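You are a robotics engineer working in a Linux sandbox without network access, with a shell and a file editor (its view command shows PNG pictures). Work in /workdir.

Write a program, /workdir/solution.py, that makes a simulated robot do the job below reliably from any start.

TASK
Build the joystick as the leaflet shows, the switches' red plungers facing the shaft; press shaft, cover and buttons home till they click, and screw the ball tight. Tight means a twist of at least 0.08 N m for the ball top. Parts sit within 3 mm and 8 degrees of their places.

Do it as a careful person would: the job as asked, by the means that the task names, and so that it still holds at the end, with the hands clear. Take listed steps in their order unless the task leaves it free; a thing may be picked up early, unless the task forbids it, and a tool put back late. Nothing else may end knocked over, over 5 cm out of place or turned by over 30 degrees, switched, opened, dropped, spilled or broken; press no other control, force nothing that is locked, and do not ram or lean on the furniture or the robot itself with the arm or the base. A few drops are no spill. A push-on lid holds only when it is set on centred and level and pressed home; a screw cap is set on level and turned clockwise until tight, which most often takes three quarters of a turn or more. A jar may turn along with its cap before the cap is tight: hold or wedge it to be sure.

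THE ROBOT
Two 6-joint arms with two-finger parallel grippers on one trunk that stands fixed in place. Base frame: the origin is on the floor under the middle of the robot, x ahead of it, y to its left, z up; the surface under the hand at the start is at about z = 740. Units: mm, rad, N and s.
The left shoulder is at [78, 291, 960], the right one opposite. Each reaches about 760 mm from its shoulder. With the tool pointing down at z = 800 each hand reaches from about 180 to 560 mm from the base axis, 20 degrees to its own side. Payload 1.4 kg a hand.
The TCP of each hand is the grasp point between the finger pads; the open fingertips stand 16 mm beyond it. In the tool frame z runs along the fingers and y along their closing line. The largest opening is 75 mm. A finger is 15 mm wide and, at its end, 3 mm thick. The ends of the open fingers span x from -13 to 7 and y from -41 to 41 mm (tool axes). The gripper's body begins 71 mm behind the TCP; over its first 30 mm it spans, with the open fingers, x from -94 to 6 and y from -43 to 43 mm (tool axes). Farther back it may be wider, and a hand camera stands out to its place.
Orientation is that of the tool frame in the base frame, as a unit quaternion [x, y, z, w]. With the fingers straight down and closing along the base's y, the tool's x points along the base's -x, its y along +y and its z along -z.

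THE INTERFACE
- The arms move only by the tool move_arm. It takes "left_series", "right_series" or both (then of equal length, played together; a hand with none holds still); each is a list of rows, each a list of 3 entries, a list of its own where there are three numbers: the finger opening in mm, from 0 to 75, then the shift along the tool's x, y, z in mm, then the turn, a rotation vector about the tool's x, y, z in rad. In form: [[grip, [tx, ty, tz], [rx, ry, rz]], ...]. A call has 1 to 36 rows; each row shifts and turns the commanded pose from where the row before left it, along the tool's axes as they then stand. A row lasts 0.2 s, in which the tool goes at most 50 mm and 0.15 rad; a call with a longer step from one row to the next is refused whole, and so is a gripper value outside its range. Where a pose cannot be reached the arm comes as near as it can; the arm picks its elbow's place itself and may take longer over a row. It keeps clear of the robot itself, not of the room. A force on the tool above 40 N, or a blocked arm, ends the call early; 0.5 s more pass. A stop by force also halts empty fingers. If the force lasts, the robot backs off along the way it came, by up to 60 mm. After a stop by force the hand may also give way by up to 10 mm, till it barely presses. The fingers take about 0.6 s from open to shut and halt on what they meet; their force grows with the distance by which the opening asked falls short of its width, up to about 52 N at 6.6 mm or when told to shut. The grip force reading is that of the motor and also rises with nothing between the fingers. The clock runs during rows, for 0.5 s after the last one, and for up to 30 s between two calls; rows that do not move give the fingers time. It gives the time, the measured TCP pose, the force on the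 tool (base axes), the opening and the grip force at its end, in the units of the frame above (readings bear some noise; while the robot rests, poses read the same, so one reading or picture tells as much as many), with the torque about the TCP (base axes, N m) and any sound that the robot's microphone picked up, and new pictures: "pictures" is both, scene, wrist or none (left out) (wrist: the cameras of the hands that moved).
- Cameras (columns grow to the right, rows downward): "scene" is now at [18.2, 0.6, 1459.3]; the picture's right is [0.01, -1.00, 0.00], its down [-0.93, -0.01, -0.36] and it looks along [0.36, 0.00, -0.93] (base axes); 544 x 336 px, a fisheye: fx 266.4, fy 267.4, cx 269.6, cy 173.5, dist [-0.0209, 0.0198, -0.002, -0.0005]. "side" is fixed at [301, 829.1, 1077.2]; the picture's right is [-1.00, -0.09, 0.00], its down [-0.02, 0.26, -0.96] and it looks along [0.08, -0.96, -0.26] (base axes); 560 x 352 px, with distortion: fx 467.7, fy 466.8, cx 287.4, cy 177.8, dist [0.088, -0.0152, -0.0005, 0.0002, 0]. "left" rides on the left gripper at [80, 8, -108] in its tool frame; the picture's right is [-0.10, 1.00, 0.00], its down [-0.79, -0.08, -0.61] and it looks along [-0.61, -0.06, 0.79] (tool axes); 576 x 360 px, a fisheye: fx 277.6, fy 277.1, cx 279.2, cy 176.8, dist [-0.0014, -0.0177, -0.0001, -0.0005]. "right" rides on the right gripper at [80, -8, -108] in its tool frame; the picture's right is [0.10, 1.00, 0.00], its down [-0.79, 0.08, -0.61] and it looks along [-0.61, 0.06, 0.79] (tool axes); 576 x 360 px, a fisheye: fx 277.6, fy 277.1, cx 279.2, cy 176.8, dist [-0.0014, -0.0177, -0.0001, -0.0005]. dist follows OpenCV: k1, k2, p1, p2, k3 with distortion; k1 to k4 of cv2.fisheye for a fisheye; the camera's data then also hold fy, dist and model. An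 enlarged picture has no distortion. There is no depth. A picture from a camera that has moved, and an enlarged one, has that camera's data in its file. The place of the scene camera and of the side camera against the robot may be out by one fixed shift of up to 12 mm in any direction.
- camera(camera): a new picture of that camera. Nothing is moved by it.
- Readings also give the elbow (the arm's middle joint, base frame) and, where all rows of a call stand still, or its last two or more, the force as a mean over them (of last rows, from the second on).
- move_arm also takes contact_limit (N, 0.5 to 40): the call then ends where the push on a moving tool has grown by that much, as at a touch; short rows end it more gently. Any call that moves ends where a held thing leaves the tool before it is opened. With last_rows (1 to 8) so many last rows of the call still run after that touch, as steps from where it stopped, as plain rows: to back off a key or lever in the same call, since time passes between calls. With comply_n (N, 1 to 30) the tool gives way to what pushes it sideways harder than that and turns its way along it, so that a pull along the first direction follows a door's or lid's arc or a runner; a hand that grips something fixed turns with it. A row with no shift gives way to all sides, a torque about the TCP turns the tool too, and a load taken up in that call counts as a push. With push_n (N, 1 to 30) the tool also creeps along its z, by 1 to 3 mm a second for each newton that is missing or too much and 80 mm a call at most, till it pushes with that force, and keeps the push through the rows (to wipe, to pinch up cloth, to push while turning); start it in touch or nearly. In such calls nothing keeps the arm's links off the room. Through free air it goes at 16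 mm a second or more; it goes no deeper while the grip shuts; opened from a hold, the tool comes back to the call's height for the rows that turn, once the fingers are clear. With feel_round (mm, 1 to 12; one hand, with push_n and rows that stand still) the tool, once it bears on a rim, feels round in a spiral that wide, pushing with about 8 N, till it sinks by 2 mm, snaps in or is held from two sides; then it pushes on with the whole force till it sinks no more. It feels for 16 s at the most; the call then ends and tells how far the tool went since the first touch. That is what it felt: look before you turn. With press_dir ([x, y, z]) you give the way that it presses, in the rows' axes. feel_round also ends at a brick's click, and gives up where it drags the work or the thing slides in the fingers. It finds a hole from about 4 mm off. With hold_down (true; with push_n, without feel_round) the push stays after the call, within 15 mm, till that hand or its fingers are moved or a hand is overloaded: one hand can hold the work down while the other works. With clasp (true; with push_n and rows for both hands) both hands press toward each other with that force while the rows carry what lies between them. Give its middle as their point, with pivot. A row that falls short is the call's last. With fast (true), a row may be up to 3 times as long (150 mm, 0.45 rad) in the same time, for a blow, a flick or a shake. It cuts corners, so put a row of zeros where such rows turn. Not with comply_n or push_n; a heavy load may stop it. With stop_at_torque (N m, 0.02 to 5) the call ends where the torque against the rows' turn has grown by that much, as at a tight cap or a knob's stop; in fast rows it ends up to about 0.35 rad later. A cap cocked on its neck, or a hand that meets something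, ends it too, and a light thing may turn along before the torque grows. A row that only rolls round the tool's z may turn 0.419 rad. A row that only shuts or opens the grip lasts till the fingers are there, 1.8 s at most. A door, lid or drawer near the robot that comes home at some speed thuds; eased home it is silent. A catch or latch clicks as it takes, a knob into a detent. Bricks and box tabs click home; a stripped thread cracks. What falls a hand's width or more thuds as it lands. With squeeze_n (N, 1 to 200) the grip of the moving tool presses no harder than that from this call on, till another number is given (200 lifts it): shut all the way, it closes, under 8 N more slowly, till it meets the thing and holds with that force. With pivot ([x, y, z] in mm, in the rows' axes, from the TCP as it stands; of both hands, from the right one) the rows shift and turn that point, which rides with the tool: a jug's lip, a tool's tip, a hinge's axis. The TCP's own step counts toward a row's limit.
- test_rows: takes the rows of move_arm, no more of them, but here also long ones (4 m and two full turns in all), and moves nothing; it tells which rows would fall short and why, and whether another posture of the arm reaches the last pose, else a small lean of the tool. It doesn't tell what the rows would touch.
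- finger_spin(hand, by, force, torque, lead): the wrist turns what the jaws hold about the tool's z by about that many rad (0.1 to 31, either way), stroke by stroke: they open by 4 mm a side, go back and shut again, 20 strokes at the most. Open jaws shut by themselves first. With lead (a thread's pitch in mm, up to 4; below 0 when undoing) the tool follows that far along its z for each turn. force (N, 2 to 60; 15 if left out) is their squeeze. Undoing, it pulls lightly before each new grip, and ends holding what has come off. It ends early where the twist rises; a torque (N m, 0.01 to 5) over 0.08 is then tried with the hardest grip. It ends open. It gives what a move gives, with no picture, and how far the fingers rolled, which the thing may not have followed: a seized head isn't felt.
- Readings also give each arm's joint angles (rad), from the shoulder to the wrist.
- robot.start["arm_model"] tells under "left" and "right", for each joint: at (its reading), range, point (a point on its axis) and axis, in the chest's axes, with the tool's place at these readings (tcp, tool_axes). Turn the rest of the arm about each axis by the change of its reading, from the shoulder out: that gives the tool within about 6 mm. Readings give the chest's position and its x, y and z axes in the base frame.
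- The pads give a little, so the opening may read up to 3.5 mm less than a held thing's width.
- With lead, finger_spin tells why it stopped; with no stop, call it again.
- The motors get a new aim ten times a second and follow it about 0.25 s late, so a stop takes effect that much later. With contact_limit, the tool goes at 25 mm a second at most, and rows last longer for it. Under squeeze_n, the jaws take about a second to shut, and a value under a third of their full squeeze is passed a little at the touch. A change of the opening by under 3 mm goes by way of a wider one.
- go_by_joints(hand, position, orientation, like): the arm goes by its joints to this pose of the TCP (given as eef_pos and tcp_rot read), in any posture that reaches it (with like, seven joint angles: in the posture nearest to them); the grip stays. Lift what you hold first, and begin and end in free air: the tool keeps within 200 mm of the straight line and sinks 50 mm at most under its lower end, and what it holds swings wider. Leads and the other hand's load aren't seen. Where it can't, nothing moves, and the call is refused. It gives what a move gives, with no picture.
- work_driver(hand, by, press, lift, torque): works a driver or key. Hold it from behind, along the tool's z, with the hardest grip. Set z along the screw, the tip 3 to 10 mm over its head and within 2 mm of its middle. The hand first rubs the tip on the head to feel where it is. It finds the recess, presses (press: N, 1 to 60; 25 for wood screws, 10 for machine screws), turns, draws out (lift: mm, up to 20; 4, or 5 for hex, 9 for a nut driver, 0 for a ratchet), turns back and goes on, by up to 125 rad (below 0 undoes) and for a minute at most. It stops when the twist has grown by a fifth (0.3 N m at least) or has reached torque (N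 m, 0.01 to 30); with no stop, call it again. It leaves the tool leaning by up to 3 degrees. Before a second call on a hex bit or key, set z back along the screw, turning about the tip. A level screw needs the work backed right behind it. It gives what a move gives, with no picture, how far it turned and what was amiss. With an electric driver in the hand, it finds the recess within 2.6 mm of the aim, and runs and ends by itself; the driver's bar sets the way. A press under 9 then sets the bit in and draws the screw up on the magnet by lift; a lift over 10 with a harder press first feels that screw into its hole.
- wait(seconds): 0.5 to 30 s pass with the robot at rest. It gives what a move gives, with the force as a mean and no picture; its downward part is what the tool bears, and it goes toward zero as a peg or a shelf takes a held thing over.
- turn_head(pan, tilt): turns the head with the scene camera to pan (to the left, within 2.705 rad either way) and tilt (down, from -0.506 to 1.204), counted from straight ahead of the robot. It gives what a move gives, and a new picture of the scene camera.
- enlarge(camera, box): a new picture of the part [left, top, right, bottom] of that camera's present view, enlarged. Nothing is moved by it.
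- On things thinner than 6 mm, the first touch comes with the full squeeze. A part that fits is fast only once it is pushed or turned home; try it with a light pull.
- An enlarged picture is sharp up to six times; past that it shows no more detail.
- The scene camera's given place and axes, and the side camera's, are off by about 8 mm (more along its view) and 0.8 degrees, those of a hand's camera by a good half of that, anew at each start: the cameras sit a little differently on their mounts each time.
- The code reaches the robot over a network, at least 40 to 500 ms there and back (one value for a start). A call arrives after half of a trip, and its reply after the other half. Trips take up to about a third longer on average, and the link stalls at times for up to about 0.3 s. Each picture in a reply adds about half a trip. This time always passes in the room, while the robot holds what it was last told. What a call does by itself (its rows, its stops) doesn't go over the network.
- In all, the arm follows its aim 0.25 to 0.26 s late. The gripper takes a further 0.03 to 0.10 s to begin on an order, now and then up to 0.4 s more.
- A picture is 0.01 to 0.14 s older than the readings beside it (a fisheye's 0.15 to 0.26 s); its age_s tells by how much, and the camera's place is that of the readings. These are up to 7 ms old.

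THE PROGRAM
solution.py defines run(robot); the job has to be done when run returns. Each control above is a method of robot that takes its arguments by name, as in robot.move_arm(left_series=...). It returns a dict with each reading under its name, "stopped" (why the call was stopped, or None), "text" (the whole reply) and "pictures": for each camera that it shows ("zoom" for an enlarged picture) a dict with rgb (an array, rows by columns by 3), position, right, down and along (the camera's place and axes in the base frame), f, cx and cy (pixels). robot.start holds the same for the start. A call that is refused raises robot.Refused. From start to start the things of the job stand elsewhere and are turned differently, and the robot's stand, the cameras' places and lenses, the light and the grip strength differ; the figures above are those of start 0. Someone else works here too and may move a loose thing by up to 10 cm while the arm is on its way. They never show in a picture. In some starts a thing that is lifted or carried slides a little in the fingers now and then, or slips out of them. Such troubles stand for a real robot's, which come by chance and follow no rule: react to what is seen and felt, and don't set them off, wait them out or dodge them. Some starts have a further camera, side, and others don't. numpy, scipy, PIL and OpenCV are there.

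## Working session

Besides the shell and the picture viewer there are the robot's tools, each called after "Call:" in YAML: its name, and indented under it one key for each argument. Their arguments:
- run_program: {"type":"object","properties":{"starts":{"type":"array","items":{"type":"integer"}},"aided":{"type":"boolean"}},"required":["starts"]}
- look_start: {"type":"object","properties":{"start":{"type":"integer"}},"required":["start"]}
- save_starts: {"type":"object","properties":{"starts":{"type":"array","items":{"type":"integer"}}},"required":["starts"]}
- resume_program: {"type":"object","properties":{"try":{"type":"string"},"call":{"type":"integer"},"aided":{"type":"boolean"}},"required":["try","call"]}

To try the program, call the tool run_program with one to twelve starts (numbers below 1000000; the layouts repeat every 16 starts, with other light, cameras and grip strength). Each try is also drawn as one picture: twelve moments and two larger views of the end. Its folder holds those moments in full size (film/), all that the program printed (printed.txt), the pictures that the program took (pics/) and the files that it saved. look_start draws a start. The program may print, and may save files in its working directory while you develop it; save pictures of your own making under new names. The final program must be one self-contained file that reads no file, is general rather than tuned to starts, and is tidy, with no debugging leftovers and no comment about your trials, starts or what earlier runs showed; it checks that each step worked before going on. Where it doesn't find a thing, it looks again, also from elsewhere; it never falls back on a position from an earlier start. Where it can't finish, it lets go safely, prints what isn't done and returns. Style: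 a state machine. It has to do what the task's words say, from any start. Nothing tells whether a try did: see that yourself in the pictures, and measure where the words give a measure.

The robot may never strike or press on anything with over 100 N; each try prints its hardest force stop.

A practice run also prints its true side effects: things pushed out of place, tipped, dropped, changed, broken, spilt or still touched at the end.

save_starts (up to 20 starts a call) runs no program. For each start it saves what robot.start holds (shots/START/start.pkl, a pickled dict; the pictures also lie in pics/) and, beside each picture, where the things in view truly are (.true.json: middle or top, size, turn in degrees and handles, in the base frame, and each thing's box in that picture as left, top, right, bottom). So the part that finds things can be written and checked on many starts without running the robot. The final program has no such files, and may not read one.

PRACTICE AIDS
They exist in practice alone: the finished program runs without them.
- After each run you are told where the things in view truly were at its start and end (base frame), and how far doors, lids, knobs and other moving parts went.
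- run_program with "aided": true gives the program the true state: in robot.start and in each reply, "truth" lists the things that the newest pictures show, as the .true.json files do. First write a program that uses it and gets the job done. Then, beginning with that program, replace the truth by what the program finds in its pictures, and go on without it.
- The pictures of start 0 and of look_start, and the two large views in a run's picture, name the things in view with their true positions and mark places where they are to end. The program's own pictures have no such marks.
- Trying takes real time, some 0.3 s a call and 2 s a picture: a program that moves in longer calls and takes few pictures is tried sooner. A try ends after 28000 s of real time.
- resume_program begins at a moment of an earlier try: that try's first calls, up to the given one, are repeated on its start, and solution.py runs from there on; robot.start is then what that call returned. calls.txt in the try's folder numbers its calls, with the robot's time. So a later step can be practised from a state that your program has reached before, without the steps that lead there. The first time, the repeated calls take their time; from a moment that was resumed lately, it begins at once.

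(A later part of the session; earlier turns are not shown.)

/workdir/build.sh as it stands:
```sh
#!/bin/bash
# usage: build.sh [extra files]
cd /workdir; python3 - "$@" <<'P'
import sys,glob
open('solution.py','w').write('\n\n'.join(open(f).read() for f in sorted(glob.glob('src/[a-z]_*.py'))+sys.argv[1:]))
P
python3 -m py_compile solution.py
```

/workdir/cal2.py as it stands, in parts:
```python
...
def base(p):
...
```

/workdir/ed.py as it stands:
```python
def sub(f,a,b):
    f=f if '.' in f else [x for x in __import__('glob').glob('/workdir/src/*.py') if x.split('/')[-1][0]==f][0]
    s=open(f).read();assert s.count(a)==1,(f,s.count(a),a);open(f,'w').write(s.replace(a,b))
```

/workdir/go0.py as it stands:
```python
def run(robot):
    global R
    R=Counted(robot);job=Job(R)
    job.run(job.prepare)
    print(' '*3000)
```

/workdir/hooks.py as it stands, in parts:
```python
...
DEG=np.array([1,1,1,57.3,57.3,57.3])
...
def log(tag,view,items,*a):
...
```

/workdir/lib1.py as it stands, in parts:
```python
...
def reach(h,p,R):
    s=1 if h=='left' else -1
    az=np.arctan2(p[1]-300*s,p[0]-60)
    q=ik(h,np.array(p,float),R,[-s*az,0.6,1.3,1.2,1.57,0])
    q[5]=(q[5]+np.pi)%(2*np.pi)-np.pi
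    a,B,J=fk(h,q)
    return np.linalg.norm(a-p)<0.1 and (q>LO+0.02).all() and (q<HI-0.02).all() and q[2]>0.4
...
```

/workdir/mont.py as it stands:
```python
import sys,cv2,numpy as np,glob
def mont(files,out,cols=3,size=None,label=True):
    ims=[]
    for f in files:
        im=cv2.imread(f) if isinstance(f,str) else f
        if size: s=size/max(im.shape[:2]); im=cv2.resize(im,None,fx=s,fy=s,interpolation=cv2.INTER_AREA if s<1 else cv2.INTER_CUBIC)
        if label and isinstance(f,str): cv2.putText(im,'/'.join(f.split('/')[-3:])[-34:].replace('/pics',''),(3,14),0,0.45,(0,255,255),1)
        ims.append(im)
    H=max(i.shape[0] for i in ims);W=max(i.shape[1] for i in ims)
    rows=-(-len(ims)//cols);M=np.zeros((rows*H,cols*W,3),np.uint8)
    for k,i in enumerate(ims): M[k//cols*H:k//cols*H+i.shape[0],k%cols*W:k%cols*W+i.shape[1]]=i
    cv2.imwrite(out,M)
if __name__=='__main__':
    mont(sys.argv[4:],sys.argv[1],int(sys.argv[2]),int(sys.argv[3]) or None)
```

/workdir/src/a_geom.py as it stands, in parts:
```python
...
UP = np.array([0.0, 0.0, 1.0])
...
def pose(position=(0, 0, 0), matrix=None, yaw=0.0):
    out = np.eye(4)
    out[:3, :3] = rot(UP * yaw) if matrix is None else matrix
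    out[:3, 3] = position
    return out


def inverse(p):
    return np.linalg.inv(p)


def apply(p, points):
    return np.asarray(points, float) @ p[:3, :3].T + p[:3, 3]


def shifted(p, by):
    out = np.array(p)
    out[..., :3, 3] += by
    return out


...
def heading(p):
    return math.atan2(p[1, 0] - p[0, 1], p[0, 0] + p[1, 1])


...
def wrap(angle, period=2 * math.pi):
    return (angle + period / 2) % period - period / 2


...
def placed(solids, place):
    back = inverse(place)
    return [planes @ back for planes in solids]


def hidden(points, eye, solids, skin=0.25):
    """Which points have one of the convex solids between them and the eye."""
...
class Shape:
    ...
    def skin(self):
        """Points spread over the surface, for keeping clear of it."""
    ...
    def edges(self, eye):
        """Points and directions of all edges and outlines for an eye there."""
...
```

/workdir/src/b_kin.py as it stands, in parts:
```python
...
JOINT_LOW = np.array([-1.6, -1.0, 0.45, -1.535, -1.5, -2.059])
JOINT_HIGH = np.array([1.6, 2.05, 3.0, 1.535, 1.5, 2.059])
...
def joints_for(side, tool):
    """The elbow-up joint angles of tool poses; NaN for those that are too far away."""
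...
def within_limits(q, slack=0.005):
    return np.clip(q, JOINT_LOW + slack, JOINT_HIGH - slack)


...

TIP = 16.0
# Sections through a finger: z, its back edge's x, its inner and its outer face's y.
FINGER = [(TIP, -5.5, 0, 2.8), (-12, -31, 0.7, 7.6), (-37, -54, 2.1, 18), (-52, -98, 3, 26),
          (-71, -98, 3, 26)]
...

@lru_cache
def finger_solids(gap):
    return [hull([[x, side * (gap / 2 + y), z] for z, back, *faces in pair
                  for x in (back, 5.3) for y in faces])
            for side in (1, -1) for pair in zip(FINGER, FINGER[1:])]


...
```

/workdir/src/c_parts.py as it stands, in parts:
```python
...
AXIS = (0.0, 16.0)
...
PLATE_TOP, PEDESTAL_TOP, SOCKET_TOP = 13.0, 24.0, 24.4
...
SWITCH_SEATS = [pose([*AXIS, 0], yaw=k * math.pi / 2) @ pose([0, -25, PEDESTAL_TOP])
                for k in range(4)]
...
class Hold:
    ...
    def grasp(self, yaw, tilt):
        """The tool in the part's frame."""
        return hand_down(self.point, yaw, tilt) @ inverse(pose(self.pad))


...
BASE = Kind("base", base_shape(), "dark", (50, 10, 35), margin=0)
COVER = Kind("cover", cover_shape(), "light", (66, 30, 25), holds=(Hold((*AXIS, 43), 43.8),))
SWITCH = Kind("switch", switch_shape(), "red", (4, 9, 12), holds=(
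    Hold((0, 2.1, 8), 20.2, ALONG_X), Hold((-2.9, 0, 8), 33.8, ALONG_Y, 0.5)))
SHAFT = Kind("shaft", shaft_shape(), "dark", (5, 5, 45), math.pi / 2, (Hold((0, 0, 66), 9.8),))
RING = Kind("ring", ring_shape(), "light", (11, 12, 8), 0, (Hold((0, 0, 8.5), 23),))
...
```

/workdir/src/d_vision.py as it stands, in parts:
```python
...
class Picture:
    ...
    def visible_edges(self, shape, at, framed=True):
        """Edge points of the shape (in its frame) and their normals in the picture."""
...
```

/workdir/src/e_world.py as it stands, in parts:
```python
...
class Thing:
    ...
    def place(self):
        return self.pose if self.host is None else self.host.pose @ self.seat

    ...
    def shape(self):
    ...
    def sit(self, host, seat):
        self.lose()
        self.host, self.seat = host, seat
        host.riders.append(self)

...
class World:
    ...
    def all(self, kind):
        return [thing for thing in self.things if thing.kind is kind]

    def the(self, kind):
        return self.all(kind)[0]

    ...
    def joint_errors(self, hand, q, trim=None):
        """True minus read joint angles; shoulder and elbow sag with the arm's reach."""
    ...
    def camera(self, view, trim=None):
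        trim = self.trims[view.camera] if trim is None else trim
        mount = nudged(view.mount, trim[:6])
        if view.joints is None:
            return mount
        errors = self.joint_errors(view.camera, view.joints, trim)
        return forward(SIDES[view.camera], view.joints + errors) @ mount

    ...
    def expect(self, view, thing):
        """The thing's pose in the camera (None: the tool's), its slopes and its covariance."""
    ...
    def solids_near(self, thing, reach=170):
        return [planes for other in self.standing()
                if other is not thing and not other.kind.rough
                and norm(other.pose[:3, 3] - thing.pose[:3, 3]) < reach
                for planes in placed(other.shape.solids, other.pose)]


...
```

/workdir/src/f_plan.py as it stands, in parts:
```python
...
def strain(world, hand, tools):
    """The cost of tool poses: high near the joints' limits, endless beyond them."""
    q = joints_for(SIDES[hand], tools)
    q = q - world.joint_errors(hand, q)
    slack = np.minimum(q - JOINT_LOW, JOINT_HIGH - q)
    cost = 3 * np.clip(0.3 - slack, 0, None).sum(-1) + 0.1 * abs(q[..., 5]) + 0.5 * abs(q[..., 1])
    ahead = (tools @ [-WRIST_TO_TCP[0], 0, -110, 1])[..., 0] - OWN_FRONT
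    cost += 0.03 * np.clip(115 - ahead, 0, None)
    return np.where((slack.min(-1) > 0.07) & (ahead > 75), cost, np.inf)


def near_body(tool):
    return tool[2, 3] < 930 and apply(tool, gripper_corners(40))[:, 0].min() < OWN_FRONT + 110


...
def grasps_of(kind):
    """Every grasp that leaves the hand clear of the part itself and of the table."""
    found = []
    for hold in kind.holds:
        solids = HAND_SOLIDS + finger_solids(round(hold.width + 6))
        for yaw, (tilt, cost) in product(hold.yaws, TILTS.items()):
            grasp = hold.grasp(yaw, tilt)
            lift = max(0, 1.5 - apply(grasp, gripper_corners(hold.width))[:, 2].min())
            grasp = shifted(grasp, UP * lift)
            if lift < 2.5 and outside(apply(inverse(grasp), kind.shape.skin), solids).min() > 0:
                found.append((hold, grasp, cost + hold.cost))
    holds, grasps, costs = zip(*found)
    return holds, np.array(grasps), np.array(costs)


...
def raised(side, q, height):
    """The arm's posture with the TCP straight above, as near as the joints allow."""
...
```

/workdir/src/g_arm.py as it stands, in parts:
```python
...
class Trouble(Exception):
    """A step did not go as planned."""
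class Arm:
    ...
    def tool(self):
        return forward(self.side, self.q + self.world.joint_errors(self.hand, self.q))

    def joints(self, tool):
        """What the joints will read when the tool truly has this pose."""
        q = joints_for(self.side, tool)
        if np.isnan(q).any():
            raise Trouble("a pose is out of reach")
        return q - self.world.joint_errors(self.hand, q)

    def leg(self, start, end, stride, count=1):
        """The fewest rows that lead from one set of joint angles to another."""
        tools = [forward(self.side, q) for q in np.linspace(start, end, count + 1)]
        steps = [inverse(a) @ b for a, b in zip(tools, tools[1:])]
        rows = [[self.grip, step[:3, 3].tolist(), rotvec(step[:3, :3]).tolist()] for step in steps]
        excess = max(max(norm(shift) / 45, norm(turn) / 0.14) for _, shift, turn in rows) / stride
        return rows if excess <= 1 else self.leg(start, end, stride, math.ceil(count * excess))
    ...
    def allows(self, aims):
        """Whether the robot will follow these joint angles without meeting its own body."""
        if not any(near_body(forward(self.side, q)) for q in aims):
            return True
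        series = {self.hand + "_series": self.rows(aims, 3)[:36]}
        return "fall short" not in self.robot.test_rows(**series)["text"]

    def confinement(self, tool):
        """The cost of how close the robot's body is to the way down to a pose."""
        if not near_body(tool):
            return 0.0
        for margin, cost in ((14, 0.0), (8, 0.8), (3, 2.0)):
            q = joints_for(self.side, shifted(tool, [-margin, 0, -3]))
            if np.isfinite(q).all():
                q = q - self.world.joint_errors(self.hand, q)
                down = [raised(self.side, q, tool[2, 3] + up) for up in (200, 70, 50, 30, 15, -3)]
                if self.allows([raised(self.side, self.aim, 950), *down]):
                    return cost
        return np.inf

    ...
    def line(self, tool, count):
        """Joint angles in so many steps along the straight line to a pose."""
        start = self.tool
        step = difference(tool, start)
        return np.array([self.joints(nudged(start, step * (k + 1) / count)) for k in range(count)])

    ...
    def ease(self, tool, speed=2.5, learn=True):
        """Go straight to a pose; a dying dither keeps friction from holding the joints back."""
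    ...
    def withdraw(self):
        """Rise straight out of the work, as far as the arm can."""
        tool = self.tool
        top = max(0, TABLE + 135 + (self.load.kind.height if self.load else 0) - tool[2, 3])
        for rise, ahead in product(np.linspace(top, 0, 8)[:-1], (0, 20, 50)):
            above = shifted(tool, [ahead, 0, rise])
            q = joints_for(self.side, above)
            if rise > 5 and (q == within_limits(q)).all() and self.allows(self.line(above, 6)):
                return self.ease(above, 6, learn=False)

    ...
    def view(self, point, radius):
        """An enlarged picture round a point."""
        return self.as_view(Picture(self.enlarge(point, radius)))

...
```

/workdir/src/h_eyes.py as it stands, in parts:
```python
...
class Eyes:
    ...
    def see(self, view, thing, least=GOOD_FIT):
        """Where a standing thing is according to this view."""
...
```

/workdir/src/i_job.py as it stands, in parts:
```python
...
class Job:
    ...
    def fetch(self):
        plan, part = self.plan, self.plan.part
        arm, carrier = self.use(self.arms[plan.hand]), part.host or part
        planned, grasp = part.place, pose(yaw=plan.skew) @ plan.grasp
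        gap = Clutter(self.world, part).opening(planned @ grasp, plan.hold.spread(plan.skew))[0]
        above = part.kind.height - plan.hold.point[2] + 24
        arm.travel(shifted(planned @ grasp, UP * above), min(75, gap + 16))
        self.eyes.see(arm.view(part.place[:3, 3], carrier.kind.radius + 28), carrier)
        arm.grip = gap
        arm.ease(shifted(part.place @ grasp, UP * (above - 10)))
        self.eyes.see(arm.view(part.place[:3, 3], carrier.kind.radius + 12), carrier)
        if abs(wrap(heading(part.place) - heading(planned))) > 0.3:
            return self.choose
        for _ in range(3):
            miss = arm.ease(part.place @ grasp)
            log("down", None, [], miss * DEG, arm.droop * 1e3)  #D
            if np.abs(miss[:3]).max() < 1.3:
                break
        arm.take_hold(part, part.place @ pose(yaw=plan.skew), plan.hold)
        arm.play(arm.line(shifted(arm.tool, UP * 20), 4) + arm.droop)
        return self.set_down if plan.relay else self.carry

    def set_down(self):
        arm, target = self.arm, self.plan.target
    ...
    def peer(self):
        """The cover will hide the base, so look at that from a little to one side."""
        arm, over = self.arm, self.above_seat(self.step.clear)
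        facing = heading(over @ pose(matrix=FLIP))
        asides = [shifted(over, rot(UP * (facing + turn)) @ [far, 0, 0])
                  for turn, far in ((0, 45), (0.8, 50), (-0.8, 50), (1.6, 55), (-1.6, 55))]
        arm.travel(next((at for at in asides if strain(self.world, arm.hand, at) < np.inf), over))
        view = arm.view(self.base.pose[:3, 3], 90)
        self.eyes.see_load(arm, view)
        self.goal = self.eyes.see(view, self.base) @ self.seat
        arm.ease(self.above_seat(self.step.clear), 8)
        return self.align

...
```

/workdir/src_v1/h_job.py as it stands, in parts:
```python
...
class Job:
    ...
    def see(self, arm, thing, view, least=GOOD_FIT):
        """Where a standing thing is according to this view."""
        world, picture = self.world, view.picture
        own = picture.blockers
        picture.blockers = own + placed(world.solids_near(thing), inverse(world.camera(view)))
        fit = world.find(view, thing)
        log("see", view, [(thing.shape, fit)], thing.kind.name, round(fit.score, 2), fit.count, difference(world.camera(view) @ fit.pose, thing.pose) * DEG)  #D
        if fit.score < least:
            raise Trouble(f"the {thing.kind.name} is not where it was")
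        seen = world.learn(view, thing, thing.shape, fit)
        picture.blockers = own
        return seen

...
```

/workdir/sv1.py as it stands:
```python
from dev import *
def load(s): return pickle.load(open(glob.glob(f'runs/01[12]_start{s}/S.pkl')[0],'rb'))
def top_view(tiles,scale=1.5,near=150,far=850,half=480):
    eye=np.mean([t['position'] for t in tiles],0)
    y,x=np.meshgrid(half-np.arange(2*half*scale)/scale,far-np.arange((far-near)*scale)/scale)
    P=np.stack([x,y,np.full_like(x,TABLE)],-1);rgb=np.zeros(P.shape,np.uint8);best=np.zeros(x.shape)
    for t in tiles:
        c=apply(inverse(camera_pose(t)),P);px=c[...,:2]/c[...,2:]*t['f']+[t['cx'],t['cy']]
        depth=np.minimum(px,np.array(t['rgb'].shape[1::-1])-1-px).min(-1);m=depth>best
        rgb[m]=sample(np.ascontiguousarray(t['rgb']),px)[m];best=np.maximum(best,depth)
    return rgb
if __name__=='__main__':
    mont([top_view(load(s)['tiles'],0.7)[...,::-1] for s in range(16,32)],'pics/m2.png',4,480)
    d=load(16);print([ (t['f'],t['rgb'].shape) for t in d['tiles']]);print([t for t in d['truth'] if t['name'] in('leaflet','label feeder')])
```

```bash
cd /workdir; d=runs/033_start80; python3 mont.py pics/m2.png 3 480 $d/v326_see.jpg $d/v329_see.jpg $d/v356_see.jpg $(ls runs/033_start83/v*_load.jpg | head -0); grep -n -A12 "== peer" runs/033_start8[234]/printed.txt runs/030*/printed.txt | grep "see base" | cut -c1-120
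```

```text
runs/033_start82/printed.txt-266-1166 see base 0.73 290 [ 2.3 -3.2  1.1  0.  -0.   0.3]
runs/033_start82/printed.txt-269-1169 see base 0.83 107 [-1.3 -0.2  0.1  0.   0.1 -0.3]
runs/033_start82/printed.txt-275-1173 see base 0.7 137 [-1.4  0.   0.1 -0.   0.1  0.6]
runs/033_start83/printed.txt-214-239 see base 0.77 329 [ 0.8  0.4  0.5  0.2 -0.   0. ]
runs/033_start83/printed.txt-217-242 see base 0.6 106 [ 0.1 -0.1  0.2  0.  -0.1  0. ]
runs/033_start83/printed.txt-220-244 see base 0.62 108 [-0.   0.2  0.2 -0.   0.   0. ]
runs/033_start83/printed.txt-223-246 see base 0.61 108 [ 0.4  0.3  0.3  0.  -0.1  0.1]
runs/033_start84/printed.txt-287-639 see base 0.9 199 [ 4.1 -0.8  2.3 -0.6 -0.2 -0. ]
runs/033_start84/printed.txt-290-642 see base 0.0 0 [ 4.5  1.   0.  -0.  -0.   0. ]
runs/033_start84/printed.txt-303-654 see base 0.97 148 [ 1.9 -1.2 -0.  -0.   0.2 -0. ]
runs/033_start84/printed.txt-306-657 see base 0.0 0 [ 4.5  1.   0.   0.  -0.  -0. ]
runs/033_start84/printed.txt-331-726 see base 0.86 248 [ 3.2  2.1  1.  -0.1  0.2  0.6]
runs/033_start84/printed.txt-334-729 see base 0.94 242 [ 2.3 -2.   0.4 -0.3 -0.  -0.1]
runs/033_start84/printed.txt-337-731 see base 0.91 200 [ 0.8 -0.5  0.1 -0.1 -0.  -0. ]
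runs/033_start84/printed.txt-340-733 see base 0.85 180 [ 0.4 -0.2  0.  -0.1  0.  -0. ]
runs/030_start65/printed.txt-198-184 see base 0.8 251 [ 0.5  0.1 -0.7 -0.1 -0.2  0. ]
runs/030_start65/printed.txt-201-187 see base 0.6 105 [ 1.1 -0.3  0.  -0.  -0.   0.4]
runs/030_start65/printed.txt-207-191 see base 0.72 137 [ 0.3 -1.2 -0.2 -0.1 -0.  -0.8]
runs/030_start69/printed.txt-210-182 see base 0.9 72 [ 0.7  0.  -0.7  0.  -0.1  0.2]
runs/030_start69/printed.txt-213-185 see base 1.0 119 [ 1.   0.3  0.9  0.3 -0.   0.1]
runs/030_start69/printed.txt-216-187 see base 1.0 117 [ 0.7  0.2  0.6  0.2 -0.   0. ]
runs/030_start69/printed.txt-219-189 see base 1.0 115 [ 0.1 -0.4  0.2  0.3  0.   0.1]
runs/030_start76/printed.txt-367-297 see base 0.9 264 [ 0.6 -0.3 -0.3  0.   0.  -0. ]
runs/030_start76/printed.txt-372-300 see base 0.86 158 [-0.2  0.3  1.  -0.  -0.   0.1]
runs/030_start76/printed.txt-376-302 see base 0.87 158 [ 0.2  1.7  0.8 -0.1  0.   0.1]
```

View /workdir/pics/m2.png

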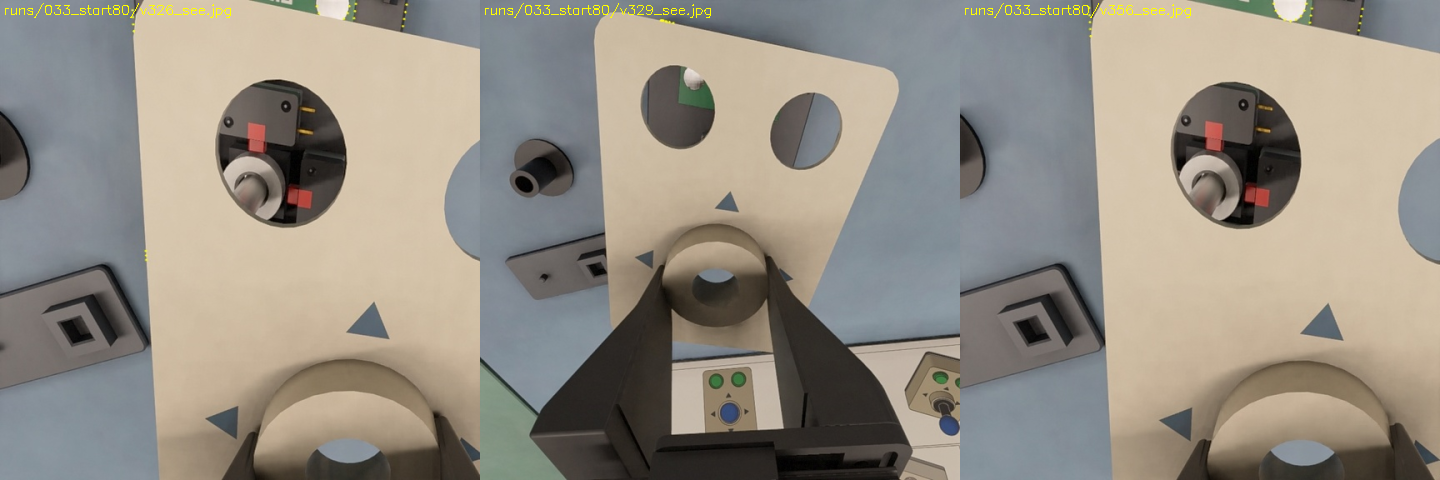

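```bash
cd /workdir; f=runs/033_start82/printed.txt; sed -n 244,264p $f | cut -c1-150 | grep -v "^   T"; echo; sed -n 312,335p $f | cut -c1-150| grep -v "^   T"; echo; grep "^== \(choose\|fetch\)" $f | awk '{printf "%s:%s:%s ",$2,$4,$8}'; echo; sed -n '/== start_thread/,$p' $f | grep -v "^== screw" | cut -c1-150 | tail -42
```

```text
964 grip 42.9 43.8
== set_down call 965 clock 624 real 1191
968 load cover 0.97 0.97 0.97 547 [-0.4 -0.1 -0.2  0.1 -0.2 -0.4] [-0.4 -0.1 -0.2  0.1 -0.2 -0.4]
977 see cover 0.95 568 [-0.3  0.4  0.1 -0.1  0.1 -0. ]
== choose call 977 clock 638 real 1212
Trouble in choose: no hand can bring the cover to its place
== recover call 1138 clock 638 real 1322
== survey call 1143 clock 666 real 1327
1152 survey []
== look_around call 1152 clock 671 real 1353
== sight call 1152 clock 671 real 1353
== choose call 1152 clock 671 real 1353
1153 plan cover cover right (0.0, 16.0, 43) -0.0 1.12 [279.3 154.1 740. ] False 0.0
== fetch call 1153 clock 671 real 1357
1156 see cover 0.86 583 [-0.9 -0.   0.2  0.   0.1  0.1]
1159 see cover 0.88 560 [ 0.5  0.5 -0.1  0.2  0.1 -0.1]
1161 down [-0.2  0.6  0.6  0.1 -0.2 -0.2] [ 1.   1.4 -0.9  2.7 -1.3  0. ]
1162 grip 42.7 43.8
== carry call 1163 clock 694 real 1372
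== peer call 1163 clock 694 real 1372

1205 press 4 [-1.6 -0.4  0.1 -0.1  0.1  0.1] [-9.4 -2.4  3.5]
== accept call 1207 clock 823 real 1555
== choose call 1207 clock 823 real 1555
1207 plan button 2 button right (0, 0, 21.2) 0.38 3.5 [535.2  20.9 739.9] False 0.0
== fetch call 1207 clock 823 real 1557
1209 see button 0.79 194 [ 5.6  4.  -1.3 -0.1  0.4 -0.1]
1211 see button 0.78 165 [ 4.7  2.9  0.6 -0.2 -0.   0. ]
1212 down [-13.7  -8.3 -16.   -1.8   3.1  -0.1] [ 0.7  7.  -5.5  4.  -2.   3.5]
1213 down [-16.4 -11.7 -16.3  -2.3   3.9  -0.2] [ 1.6  7.  -5.5  4.  -3.8  3.5]
1214 down [-17.  -10.4 -15.8  -2.3   3.8   0. ] [ 1.4  7.  -5.5  4.  -4.5  3.5]
1215 grip 0.1 29
Trouble in fetch: the fingers did not get the button
== recover call 1215 clock 846 real 1581
== survey call 1217 clock 848 real 1583
1226 survey []
== look_around call 1226 clock 856 real 1602
== sight call 1226 clock 856 real 1602
== choose call 1226 clock 856 real 1602
1226 plan button 2 button right (0, 0, 21.2) 0.55 3.95 [543.5  27.6 739.9] False 0.0
== fetch call 1226 clock 856 real 1604
1228 see button 0.8 199 [ 2.2  1.2 -1.1  0.1  0.2 -0. ]
1230 see button 0.81 179 [ 0.8  0.2 -0.6  0.1  0.  -0. ]

choose:23:64 fetch:26:68 choose:50:148 fetch:53:152 choose:75:219 fetch:82:223 choose:104:298 fetch:116:308 choose:137:350 fetch:139:353 choose:165:423 fetch:165:426 choose:183:487 fetch:191:493 choose:219:580 fetch:220:591 choose:242:635 fetch:406:744 choose:428:777 fetch:589:886 choose:611:922 fetch:772:1033 choose:794:1065 fetch:955:1175 choose:977:1212 choose:1152:1353 fetch:1153:1357 choose:1180:1439 fetch:1180:1445 choose:1207:1555 fetch:1207:1557 choose:1226:1602 fetch:1226:1604 choose:1248:1675 fetch:1249:1679 choose:1277:1768 fetch:1277:1770 
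== start_thread call 1291 clock 1024 real 1822
1297 pull [-0.2 -0.7  1.6] [-2.2 -0.2 -3.4]
== reach_ball call 1300 clock 1039 real 1851
1301 stroke right -0.0 2.7
1302 see base 0.85 488 [-2.1  1.3 -0.5 -0.1  0.3  0.2]
1302 seated ball 0.97 107 [-0.6 -0.2  6.4  0.4 -1.3 -0. ]
1303 see base 0.85 479 [-0.3  0.1 -0.2 -0.1  0.2  0. ]
1312 turned 4.9 [8. 8. 8. 8. 8. 9. 8.] 32.9
1316 see base 0.86 473 [-0.1  0.3  0.9 -0.1  0.1  0.2]
1325 turned 7.6 [ 7.  6.  9. 10.  7. 10.  7.] 32.6
1329 see base 0.85 470 [ 0.4  0.2  0.4 -0.1  0.1  0.4]
1338 turned 10.3 [ 8.  7.  9. 10.  8.  7. 11.] 32.7
1342 see base 0.85 470 [-0.5  0.1  0.5 -0.   0.1 -0.2]
1351 turned 13.0 [ 7.  7.  9.  7. 10.  3.  5.] 32.4
1355 see base 0.85 470 [-0.2  0.7  0.5 -0.1 -0.   0. ]
1364 turned 15.7 [ 9.  6.  8.  6. 11. 11.  7.] 32.9
1368 see base 0.86 472 [-0.9  0.3  0.2 -0.1  0.  -0.3]
1377 turned 18.4 [ 8.  6. 11.  7. 11.  9.  8.] 33.1
1381 see base 0.86 470 [ 0.3  0.2  0.5  0.  -0.  -0.1]
1390 turned 21.1 [ 9.  7. 11.  8.  6. 10.  8.] 33.2
1394 see base 0.85 470 [-0.1 -0.3  0.5  0.1 -0.1 -0.1]
1403 turned 23.8 [ 7.  7. 11. 10.  9.  9. 10.] 33.2
1407 see base 0.86 473 [-0.8  0.7  0.2 -0.   0.1 -0.7]
1416 turned 26.5 [ 8. 13. 11.  9.  7. 10.  7.] 32.5
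1420 see base 0.87 478 [-1.9  2.7  0.  -0.1  0.1 -2.2]
1429 turned 29.2 [10.  5.  9. 10.  9. 10. 13.] 32.5
1433 see base 0.87 475 [-0.6  1.   0.6  0.  -0.  -0.1]
1442 turned 31.9 [ 8.  5.  8. 10.  7. 10.  6.] 32.6
1446 see base 0.87 479 [-4.   6.4  0.1 -0.1  0.  -4.8]
1462 turned 34.6 [11.  6.  6.  8.  8. 10.  8.  9.  9. 13. 11.  8. 11. 14.] 32.5
1466 see base 0.84 473 [0.4 1.1 0.1 0.1 0.  0.1]
1482 turned 37.3 [12.  7.  9. 14.  7.  6.  7.  8.  9.  7.  9.  8.  8. 10.] 32.3
1486 see base 0.83 474 [-0.1  0.6 -0.   0.1  0.  -1. ]
== check_ball call 1494 clock 1405 real 2644
1494 tight 38.26 [ 8. 10.  6. 13. 18. 16. 42. 48.]
1498 see base 0.93 479 [-3.1 -1.4 -0.3 -0.  -0.2 -9.4]
1498 seated ball 0.93 107 [-0.6  0.4  1.3 -0.8 -1.3  0. ]
   T ('k base', 468, -209, 756, 72, 0) ('switch', 474, -214, 769, -108, 0) ('switch', 444, -225, 769, 162, 0) ('switch', 463, -184, 769, -18, 0) ('swi
== finish call 1498 clock 1410 real 2657
The joystick is built.
                                                                                                                                                      
```

```bash
cd /workdir; f=runs/033_start84/printed.txt; sed -n 176,196p $f | cut -c1-150 | grep -v "^   T"; grep plan $f | cut -c1-130; grep -c test_rows runs/033*/calls.txt;  sed -n '/== check_ball/,$p' $f | cut -c1-150 | head
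```

```text
479 down [-0.8  1.3  0.7  0.1  0.1 -0. ] [ 0.3  3.9 -3.5 -1.4  0.5  2.3]
480 grip 19.5 20.2
== set_down call 481 clock 451 real 748
484 load switch 0.79 0.77 0.79 249 [-0.6 -0.   0.   0.5  0.1  0. ] [-0.4  0.2 -0.  -0.2  0.1 -1.4]
493 see switch 0.88 261 [ 1.9  0.9  0.6 -0.   0.2  0.9]
== choose call 493 clock 465 real 766
Trouble in choose: no hand can bring the switch to its place
== recover call 539 clock 465 real 800
== survey call 542 clock 484 real 805
551 survey []
== look_around call 551 clock 491 real 825
== sight call 551 clock 491 real 825
== choose call 551 clock 491 real 825
553 plan switch 4 switch right (0, 2.1, 8) -0.0 2.13 [283.2 -10.6 740.1] False 0.0
== fetch call 553 clock 491 real 828
556 see switch 0.9 306 [-1.3  5.6  2.2  0.3  0.4  0.3]
559 see switch 0.85 306 [ 0.6 -0.4  2.1  0.2  0.3 -0.2]
561 down [ 0.8  0.7  0.5  0.1 -0.  -0.1] [ 0.3 -0.8 -2.9  1.2 -0.7  0.1]
562 grip 19.5 20.2
== carry call 563 clock 514 real 845
 32 plan switch 1 switch right (0, 2.1, 8) 0.2 2.58 [ 308.5 -137.1  740. ] False 0.0
 60 plan switch 2 switch right (0, 2.1, 8) 0.2 2.59 [ 387.1 -153.7  740. ] False 0.0
 86 plan switch 3 switch right (-2.9, 0, 8) 0.2 2.95 [ 292.5 -278.5  740. ] False 0.0
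199 plan switch 4 switch left (0, 2.1, 8) 0.38 4.98 [546.3  67.8 740. ] True 0
267 plan switch 4 switch left (0, 2.1, 8) -0.0 3.05 [282.6 -11.7 740.1] True 0
335 plan switch 4 switch left (0, 2.1, 8) -0.0 3.04 [280.7 -12.2 740.2] True 0
403 plan switch 4 switch left (0, 2.1, 8) -0.0 3.04 [280.5 -14.  740.2] True 0
471 plan switch 4 switch left (0, 2.1, 8) -0.0 3.04 [280.3 -12.6 740.1] True 0
553 plan switch 4 switch right (0, 2.1, 8) -0.0 2.13 [283.2 -10.6 740.1] False 0.0
577 plan shaft shaft right (0, 0, 66) -0.0 1.23 [ 510.7 -166.1  746.2] False 0.0
604 plan ring ring right (0, 0, 8.5) -0.0 1.86 [352.3   5.2 740. ] False 0.0
628 plan cover cover left (0.0, 16.0, 43) -0.37 2.99 [456.7 148.1 739.3] False 0.0
706 plan cover cover right (0.0, 16.0, 43) 0.2 1.35 [ 330.7 -182.7  740.7] False 0.0
754 plan button 1 button right (0, 0, 21.2) 0.38 3.14 [371.7 -58.3 740. ] False 0.0
785 plan button 2 button right (0, 0, 21.2) 0.38 3.74 [355.5 192.8 739.9] False 0.0
813 plan sleeve sleeve right (0, 0, 22) -0.0 1.03 [ 433.9 -223.7  739.4] False 0.0
848 plan ball ball right (0.0, 0.0, 16.0) 0.2 1.45 [293.   91.  739.9] False 0.0
runs/033_start80/calls.txt:110
runs/033_start82/calls.txt:902
runs/033_start83/calls.txt:96
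runs/033_start84/calls.txt:428
== check_ball call 1075 clock 1581 real 2688
1075 tight 39.61 [ 7. 10.  8. 11. 14. 22. 50. 63.]
1079 see base 0.95 484 [ 1.5 -5.7  0.5 -0.2 -0.3 -8.2]
1079 seated ball 0.93 107 [ 0.2  0.9  1.1 -2.1  0.4  0. ]
   T ('k base', 479, -47, 756, 83, 0) ('switch', 469, -23, 769, -7, 0) ('switch', 441, -39, 769, 83, 0) ('switch', 458, -67, 769, 173, 0) ('switch', 4
== finish call 1079 clock 1587 real 2703
The joystick is built.
                                                                                                                                                      
```

```bash
cd /workdir; sed -n 980,982p runs/033_start82/calls.txt | cut -c1-400; ls runs/*/reach.pkl; python3 - <<'E'
import pickle,glob,re,collections
o=pickle.load(open(glob.glob('runs/*/reach.pkl')[-1],'rb'))
c=collections.Counter(re.sub(r'[\d.]+','N',t) for _,_,t in o)
for k,v in c.most_common(8): print(v,k[:400])
E
```

```text
980 640.9 s test_rows
981 640.9 s test_rows
982 641.0 s test_rows
runs/032_start0/reach.pkl
672 every row is in reach
59 left hand would fall short: row N (row N: the arm would meet the robot's body; short by N mm and N rad; no clear posture reaches the last pose from here; it does with the tool turned by [-N, N, N] rad about the base axes)
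39 right hand would fall short: row N (row N: the arm would meet the robot's body; short by N mm and N rad; no clear posture reaches the last pose from here; it does with the tool turned by [-N, N, N] rad about the base axes)
33 left hand would fall short: row N (row N: the arm would meet the robot's body; short by N mm and N rad; no clear posture reaches the last pose from here; it does with the tool turned by [N, N, N] rad about the base axes)
30 left hand would fall short: row N (row N: the arm would meet the robot's body; short by N mm and N rad; no clear posture reaches the last pose from here; it does with the tool turned by [-N, N, -N] rad about the base axes)
18 left hand would fall short: row N (row N: the arm would meet the robot's body; short by N mm and N rad; no clear posture reaches the last pose from here)
13 right hand would fall short: row N (row N: the arm would meet the robot's body; short by N mm and N rad; no clear posture reaches the last pose from here; it does with the tool turned by [-N, N, -N] rad about the base axes)
13 right hand would fall short: row N (row N: the arm would meet the robot's body; short by N mm and N rad; no clear posture reaches the last pose from here)
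```

```bash
cd /workdir; export OMP_NUM_THREADS=1; cat > t3.py <<'E'
from dev import *
w=World();b=w.the(BASE);b.pose=pose()
for s,t in zip(SWITCH_SEATS,w.all(SWITCH)): t.sit(b,s)
w.the(SHAFT).sit(b,pose([*AXIS,13]));w.the(RING).sit(b,pose([*AXIS,SOCKET_TOP]))
sh=b.shape
holds,grasps,costs=grasps_of(COVER)
for tilt in (0,0.2,-0.2,0.38,-0.37,0.55):
  o=f'{tilt:5}'
  for yaw in np.arange(-6,7)*np.pi/12:
    g=COVER.holds[0].grasp(yaw,tilt);n=[]
    for h in (63,20):
        T=pose([0,0,12+h]);eye=apply(T@g,[80,8,-108]);P,_=sh.edges(eye)
        n.append(int((~hidden(P,eye,sh.solids+placed(COVER.shape.solids,T)+placed(finger_solids(43),T@g))).sum()))
    e=apply(g,[80,0,-108]);o+=f' {n[0]}/{n[1]}({max(abs(e[0])-48,abs(e[1])-66):.0f})'
  print(o, any(np.allclose(x,g) for x in grasps))
E
python3 t3.py
```

```text
    0 108/139(30) 109/140(28) 107/139(20) 229/263(9) 148/177(22) 144/175(30) 145/174(32) 146/175(30) 143/173(22) 139/172(9) 0/37(-8) 0/37(-4) 0/37(-2) True
  0.2 177/143(52) 178/143(49) 159/149(39) 232/262(24) 263/266(41) 236/180(51) 244/179(54) 242/177(51) 224/178(41) 148/177(24) 229/222(7) 104/138(17) 138/138(20) True
 -0.2 98/131(5) 98/131(4) 96/36(-2) 0/37(-9) 0/37(-0) 132/166(6) 134/169(7) 134/169(6) 132/167(-0) 0/37(-9) 0/36(-20) 0/37(-28) 0/37(-27) True
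 0.38 194/147(69) 207/149(65) 307/269(53) 296/264(36) 331/264(55) 285/185(67) 314/182(71) 321/183(67) 272/181(55) 248/184(36) 261/261(21) 153/142(33) 169/142(37) True
-0.37 0/38(-18) 0/38(-19) 0/38(-22) 0/38(-25) 0/38(-20) 0/38(-17) 0/38(-16) 0/38(-17) 0/38(-20) 0/38(-25) 0/38(-32) 0/38(-40) 0/37(-48) True
 0.55 298/151(80) 305/153(76) 370/272(63) 402/266(44) 404/267(65) 386/190(78) 411/210(82) 410/206(78) 383/186(65) 353/268(44) 304/263(31) 199/148(44) 215/174(48) True
```

```bash
cd /workdir; export OMP_NUM_THREADS=1 OPENBLAS_NUM_THREADS=1; python3 - <<'E'
from ed import sub
sub('g','''        """The cost of how close the robot's body is to the way down to a pose."""
        if not near_body(tool):
            return 0.0
''','''        """The cost of how close the robot's body is to the way down to a pose.

        The arm that is at work would be in the other's way, so it tries the mirror image."""
        if not near_body(tool):
            return 0.0
        arm = next((arm for arm in self.world.arms.values() if not arm.parked), self)
        mirror = 1 if arm is self else np.array([-1, 1, 1, 1, -1, -1])
''')
sub('g','''                q = q - self.world.joint_errors(self.hand, q)
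                down = [raised(self.side, q, tool[2, 3] + up) for up in (200, 70, 50, 30, 15, -3)]
                if self.allows([raised(self.side, self.aim, 950), *down]):
''','''                q = (q - self.world.joint_errors(self.hand, q)) * mirror
                down = [raised(arm.side, q, tool[2, 3] + up) for up in (200, 70, 50, 30, 15, -3)]
                if arm.allows([raised(arm.side, arm.aim, 950), *down]):
''')
sub('g','''        q = joints_for(self.side, tool)
        if np.isnan(q).any():
            raise Trouble("a pose is out of reach")
        return q - self.world.joint_errors(self.hand, q)
''','''        q = joints_for(self.side, tool)
        q = q - self.world.joint_errors(self.hand, q)
        if not q[2] > JOINT_LOW[2] - 0.01:
            raise Trouble("a pose is out of reach")
        return q

    def reaches(self, tool):
        q = joints_for(self.side, tool)
        q = q - self.world.joint_errors(self.hand, q)
        return (q == within_limits(q, 0.02)).all()
''')
sub('g','''            q = joints_for(self.side, above)
            if rise > 5 and (q == within_limits(q)).all() and self.allows(self.line(above, 6)):''','''            if rise > 5 and self.reaches(above) and self.allows(self.line(above, 6)):''')
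sub('f','''    slack = np.minimum(q - JOINT_LOW, JOINT_HIGH - q)
''','''    slack = np.minimum((q - JOINT_LOW) * [1, 1, 0.4, 1, 1, 1], JOINT_HIGH - q)
''')
sub('f','''@lru_cache
def grasps_of(kind):''','''def blindness(grasp):
    """The cost of holding the cover so that the camera cannot see past its edge."""
    beyond = (np.abs(apply(grasp, CAMERA)[:2]) - COVER.shape.skin[:, :2].max(0)).max()
    return 0.2 * np.clip(20 - beyond, 0, 18)


@lru_cache
def grasps_of(kind):''')
sub('f','''                found.append((hold, grasp, cost + hold.cost))''','''                found.append((hold, grasp, cost + hold.cost + (kind is COVER and blindness(grasp))))''')
sub('b','''TIP = 16.0
''','''TIP = 16.0
CAMERA = (80.0, 0.0, -108.0)
''')
sub('h','''        """Where a standing thing is according to this view."""
        world, picture = self.world, view.picture
        own = picture.blockers
        picture.blockers = own + placed(world.solids_near(thing), inverse(world.camera(view)))
''','''        """Where a standing thing is according to this view, unless the hand's load hides it."""
        world, picture = self.world, view.picture
        own, expected = picture.blockers, world.expect(view, thing)[0]
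        if world.arms[view.camera].load and len(picture.visible_edges(thing.shape, expected)[0]) < 30:
            return thing.pose
        picture.blockers = own + placed(world.solids_near(thing), inverse(world.camera(view)))
''')
sub('i','''((0, 45), (0.8, 50), (-0.8, 50), (1.6, 55), (-1.6, 55))]''','''((0, 55), (0.8, 60), (-0.8, 60), (1.6, 65), (-1.6, 65))]''')
sub('i','''arm.view(self.base.pose[:3, 3], 90)''','''arm.view(self.base.pose[:3, 3], 115)''')
sub('i','''        self.eyes.see(arm.view(part.place[:3, 3], carrier.kind.radius + 28), carrier)
        arm.grip = gap
        arm.ease(shifted(part.place @ grasp, UP * (above - 10)))
        self.eyes.see(arm.view(part.place[:3, 3], carrier.kind.radius + 12), carrier)
        if abs(wrap(heading(part.place) - heading(planned))) > 0.3:
            return self.choose
        for _ in range(3):
            miss = arm.ease(part.place @ grasp)
            log("down", None, [], miss * DEG, arm.droop * 1e3)  #D
            if np.abs(miss[:3]).max() < 1.3:
                break
''','''        arm.grip = gap
        for border, height in ((28, above - 10), (12, 0)):
            self.eyes.see(arm.view(part.place[:3, 3], carrier.kind.radius + border), carrier)
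            if (abs(wrap(heading(part.place) - heading(planned))) > 0.3 or not all(
                    arm.reaches(shifted(part.place @ grasp, UP * up)) for up in (0, 20))):
                raise Trouble(f"the {part.kind.name} stands otherwise than was planned for")
            miss = arm.ease(shifted(part.place @ grasp, UP * height))
        log("down", None, [], miss * DEG, arm.droop * 1e3)  #D
        for _ in range(2):
            if np.abs(miss[:3]).max() > 1.3:
                miss = arm.ease(part.place @ grasp)
                log("down", None, [], miss * DEG, arm.droop * 1e3)  #D
        if np.abs(miss[:3]).max() > 5:
            raise Trouble(f"the fingers do not get round the {part.kind.name}")
''')
E
./build.sh hooks.py go0.py; timeout 570 python3 pl1.py 0 1 2 3 4 5 6 7 8 9 10 11 12 13 14 15
```

```text
 0 sw:r(2.0) sw:l(2.6) [sw r s0] sw:r(2.0) [sw r s-0.3] sw:l(2.1) sh:r(1.0) ri:r(2.2) co:l(0.9) bu:l(1.5) bu:l(1.9) sl:r(0.9) ba:r(1.0) turn l -0.00 2.7 37s 63
 1 sw:l(2.1) sw:l(3.4) sw:r0.2(3.1) [sw l s0] sw:l(1.8) sh:l(0.8) ri:r(2.0) co:l(0.9) bu:l(1.5) bu:l(1.9) sl:r(1.6) ba:l(0.7) turn l -0.00 2.7 38s 47
 2 sw:r(2.1) sw:r0.2(2.9) sw:r-0.2(3.9) [sw l s0] sw:r(2.2) sh:r(0.9) ri:r(1.5) [co l s0] co:r(1.1) bu:r(2.5) bu:r0.55(4.2) sl:r(0.8) ba:r0.38(2.5) turn r -0.00 2.7 32s 24
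 3 sw:l0.2(2.6) sw:r(3.3) [sw r0.55 s-0.3] sw:l0.2(3.1) [sw l0.7 s-0.3] sw:l0.2(2.6) sh:r0.38(2.3) ri:l(1.8) co:l(1.5) bu:r(1.9) bu:l(1.8) sl:r0.38(2.0) ba:r0.7(3.9) turn l 0.20 2.7 26s 49
 4 sw:r0.2(2.7) sw:r0.2(2.7) sw:r0.2(3.0) [sw l0.38 s0] sw:r0.2(2.5) sh:r(1.3) ri:r(1.9) [co l s0] co:l0.38(2.2) bu:r0.38(3.3) bu:r0.38(4.0) sl:r(1.1) ba:r0.2(1.6) turn r 0.20 2.7 40s 39
 5 sw:r(1.8) sw:r(1.7) sw:r(2.2) sw:r(2.3) sh:r(0.7) ri:r(1.4) co:l0.2(1.7) bu:r(1.7) bu:r(1.8) sl:r(0.6) ba:r(0.7) turn r -0.00 2.7 37s 38
 6 sw:r(2.1) sw:r(2.3) sw:r0.2(2.9) sw:r0.2(2.7) sh:r0.38(2.0) ri:r(1.7) co:l0.38(2.2) bu:l(1.8) bu:l(1.9) sl:r(1.7) ba:r0.38(2.8) turn r 0.20 2.7 25s 36
 7 sw:l0.2(2.4) sw:r0.2(3.2) sw:r0.38(3.9) [sw l0.55 s0] sw:l0.2(2.6) sh:r0.38(2.4) ri:l(1.8) co:l0.2(1.6) bu:l(1.8) bu:l(1.7) sl:l(1.4) ba:r0.55(3.2) turn l 0.20 2.7 29s 33
 8 sw:r(2.3) sw:r0.2(2.4) sw:l0.2(3.3) [sw r-0.2 s0] sw:l(2.6) sh:r(1.5) ri:r(2.8) co:l(1.4) bu:r(1.8) bu:l(1.7) sl:l(1.1) ba:l0.55(3.2) turn l 0.20 2.7 32s 47
 9 sw:l(1.9) sw:l0.38(3.9) sw:l(2.6) [sw r s0] sw:l(2.4) sh:l(1.4) ri:r0.55(3.8) co:l(1.0) bu:l(1.6) bu:l(1.7) sl:l(1.1) ba:l(1.4) turn l -0.00 2.7 28s 44
10 sw:l0.2(2.2) sw:l0.2(2.8) sw:l0.2(3.5) sw:l0.2(3.5) sh:l0.38(2.3) ri:r0.55(4.1) co:l0.38(2.7) bu:l(2.0) bu:l0.55(4.3) sl:l(1.3) ba:l0.2(1.8) turn l 0.20 2.7 17s 14
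11 sw:l0.38(3.2) sw:r0.38(3.9) [sw l s0] sw:l0.55(4.2) [sw r0.38 s0] sw:l0.38(3.7) sh:r0.55(2.8) ri:r0.55(3.8) [co l s0] co:l0.55(2.6) bu:l(2.2) bu:l(2.3) sl:l0.38(2.6) ba:r0.55(3.4) turn l 0.70 2.1 24s 47
12 sw:l0.38(3.5) sw:l0.38(3.2) sw:l(3.1) [sw r0.38 s0] sw:l0.38(3.6) sh:l1.05(5.4) ri:l0.38(3.2) [co l s0] co:l0.38(2.1) bu:l0.55(4.3) [bu l s0] bu:l0.55(4.4) sl:l0.55(3.0) ba:l0.55(3.0) turn l 0.70 2.1 22s 16
13 sw:r(2.5) sw:l0.2(3.1) sw:r0.2(2.9) [sw l0.38 s0] sw:r0.2(2.7) sh:r(1.1) ri:r(1.7) co:l0.38(2.5) bu:r(1.6) bu:r(1.8) sl:r(1.1) ba:r0.38(2.3) turn r -0.00 2.7 23s 29
14 sw:r(2.2) sw:r(2.2) sw:r(3.2) sw:l(2.6) sh:r(1.0) ri:r(1.6) co:l(1.1) bu:r(2.1) bu:l(1.9) sl:l(0.9) ba:r0.38(2.2) turn r -0.00 2.7 17s 61
15 sw:r(1.9) sw:r(2.0) sw:r(2.1) sw:r(2.8) sh:r(0.9) ri:r(2.5) co:l(1.1) bu:r(1.5) bu:l(1.7) sl:r(2.0) ba:l0.2(1.6) turn r -0.00 2.7 17s 22
```

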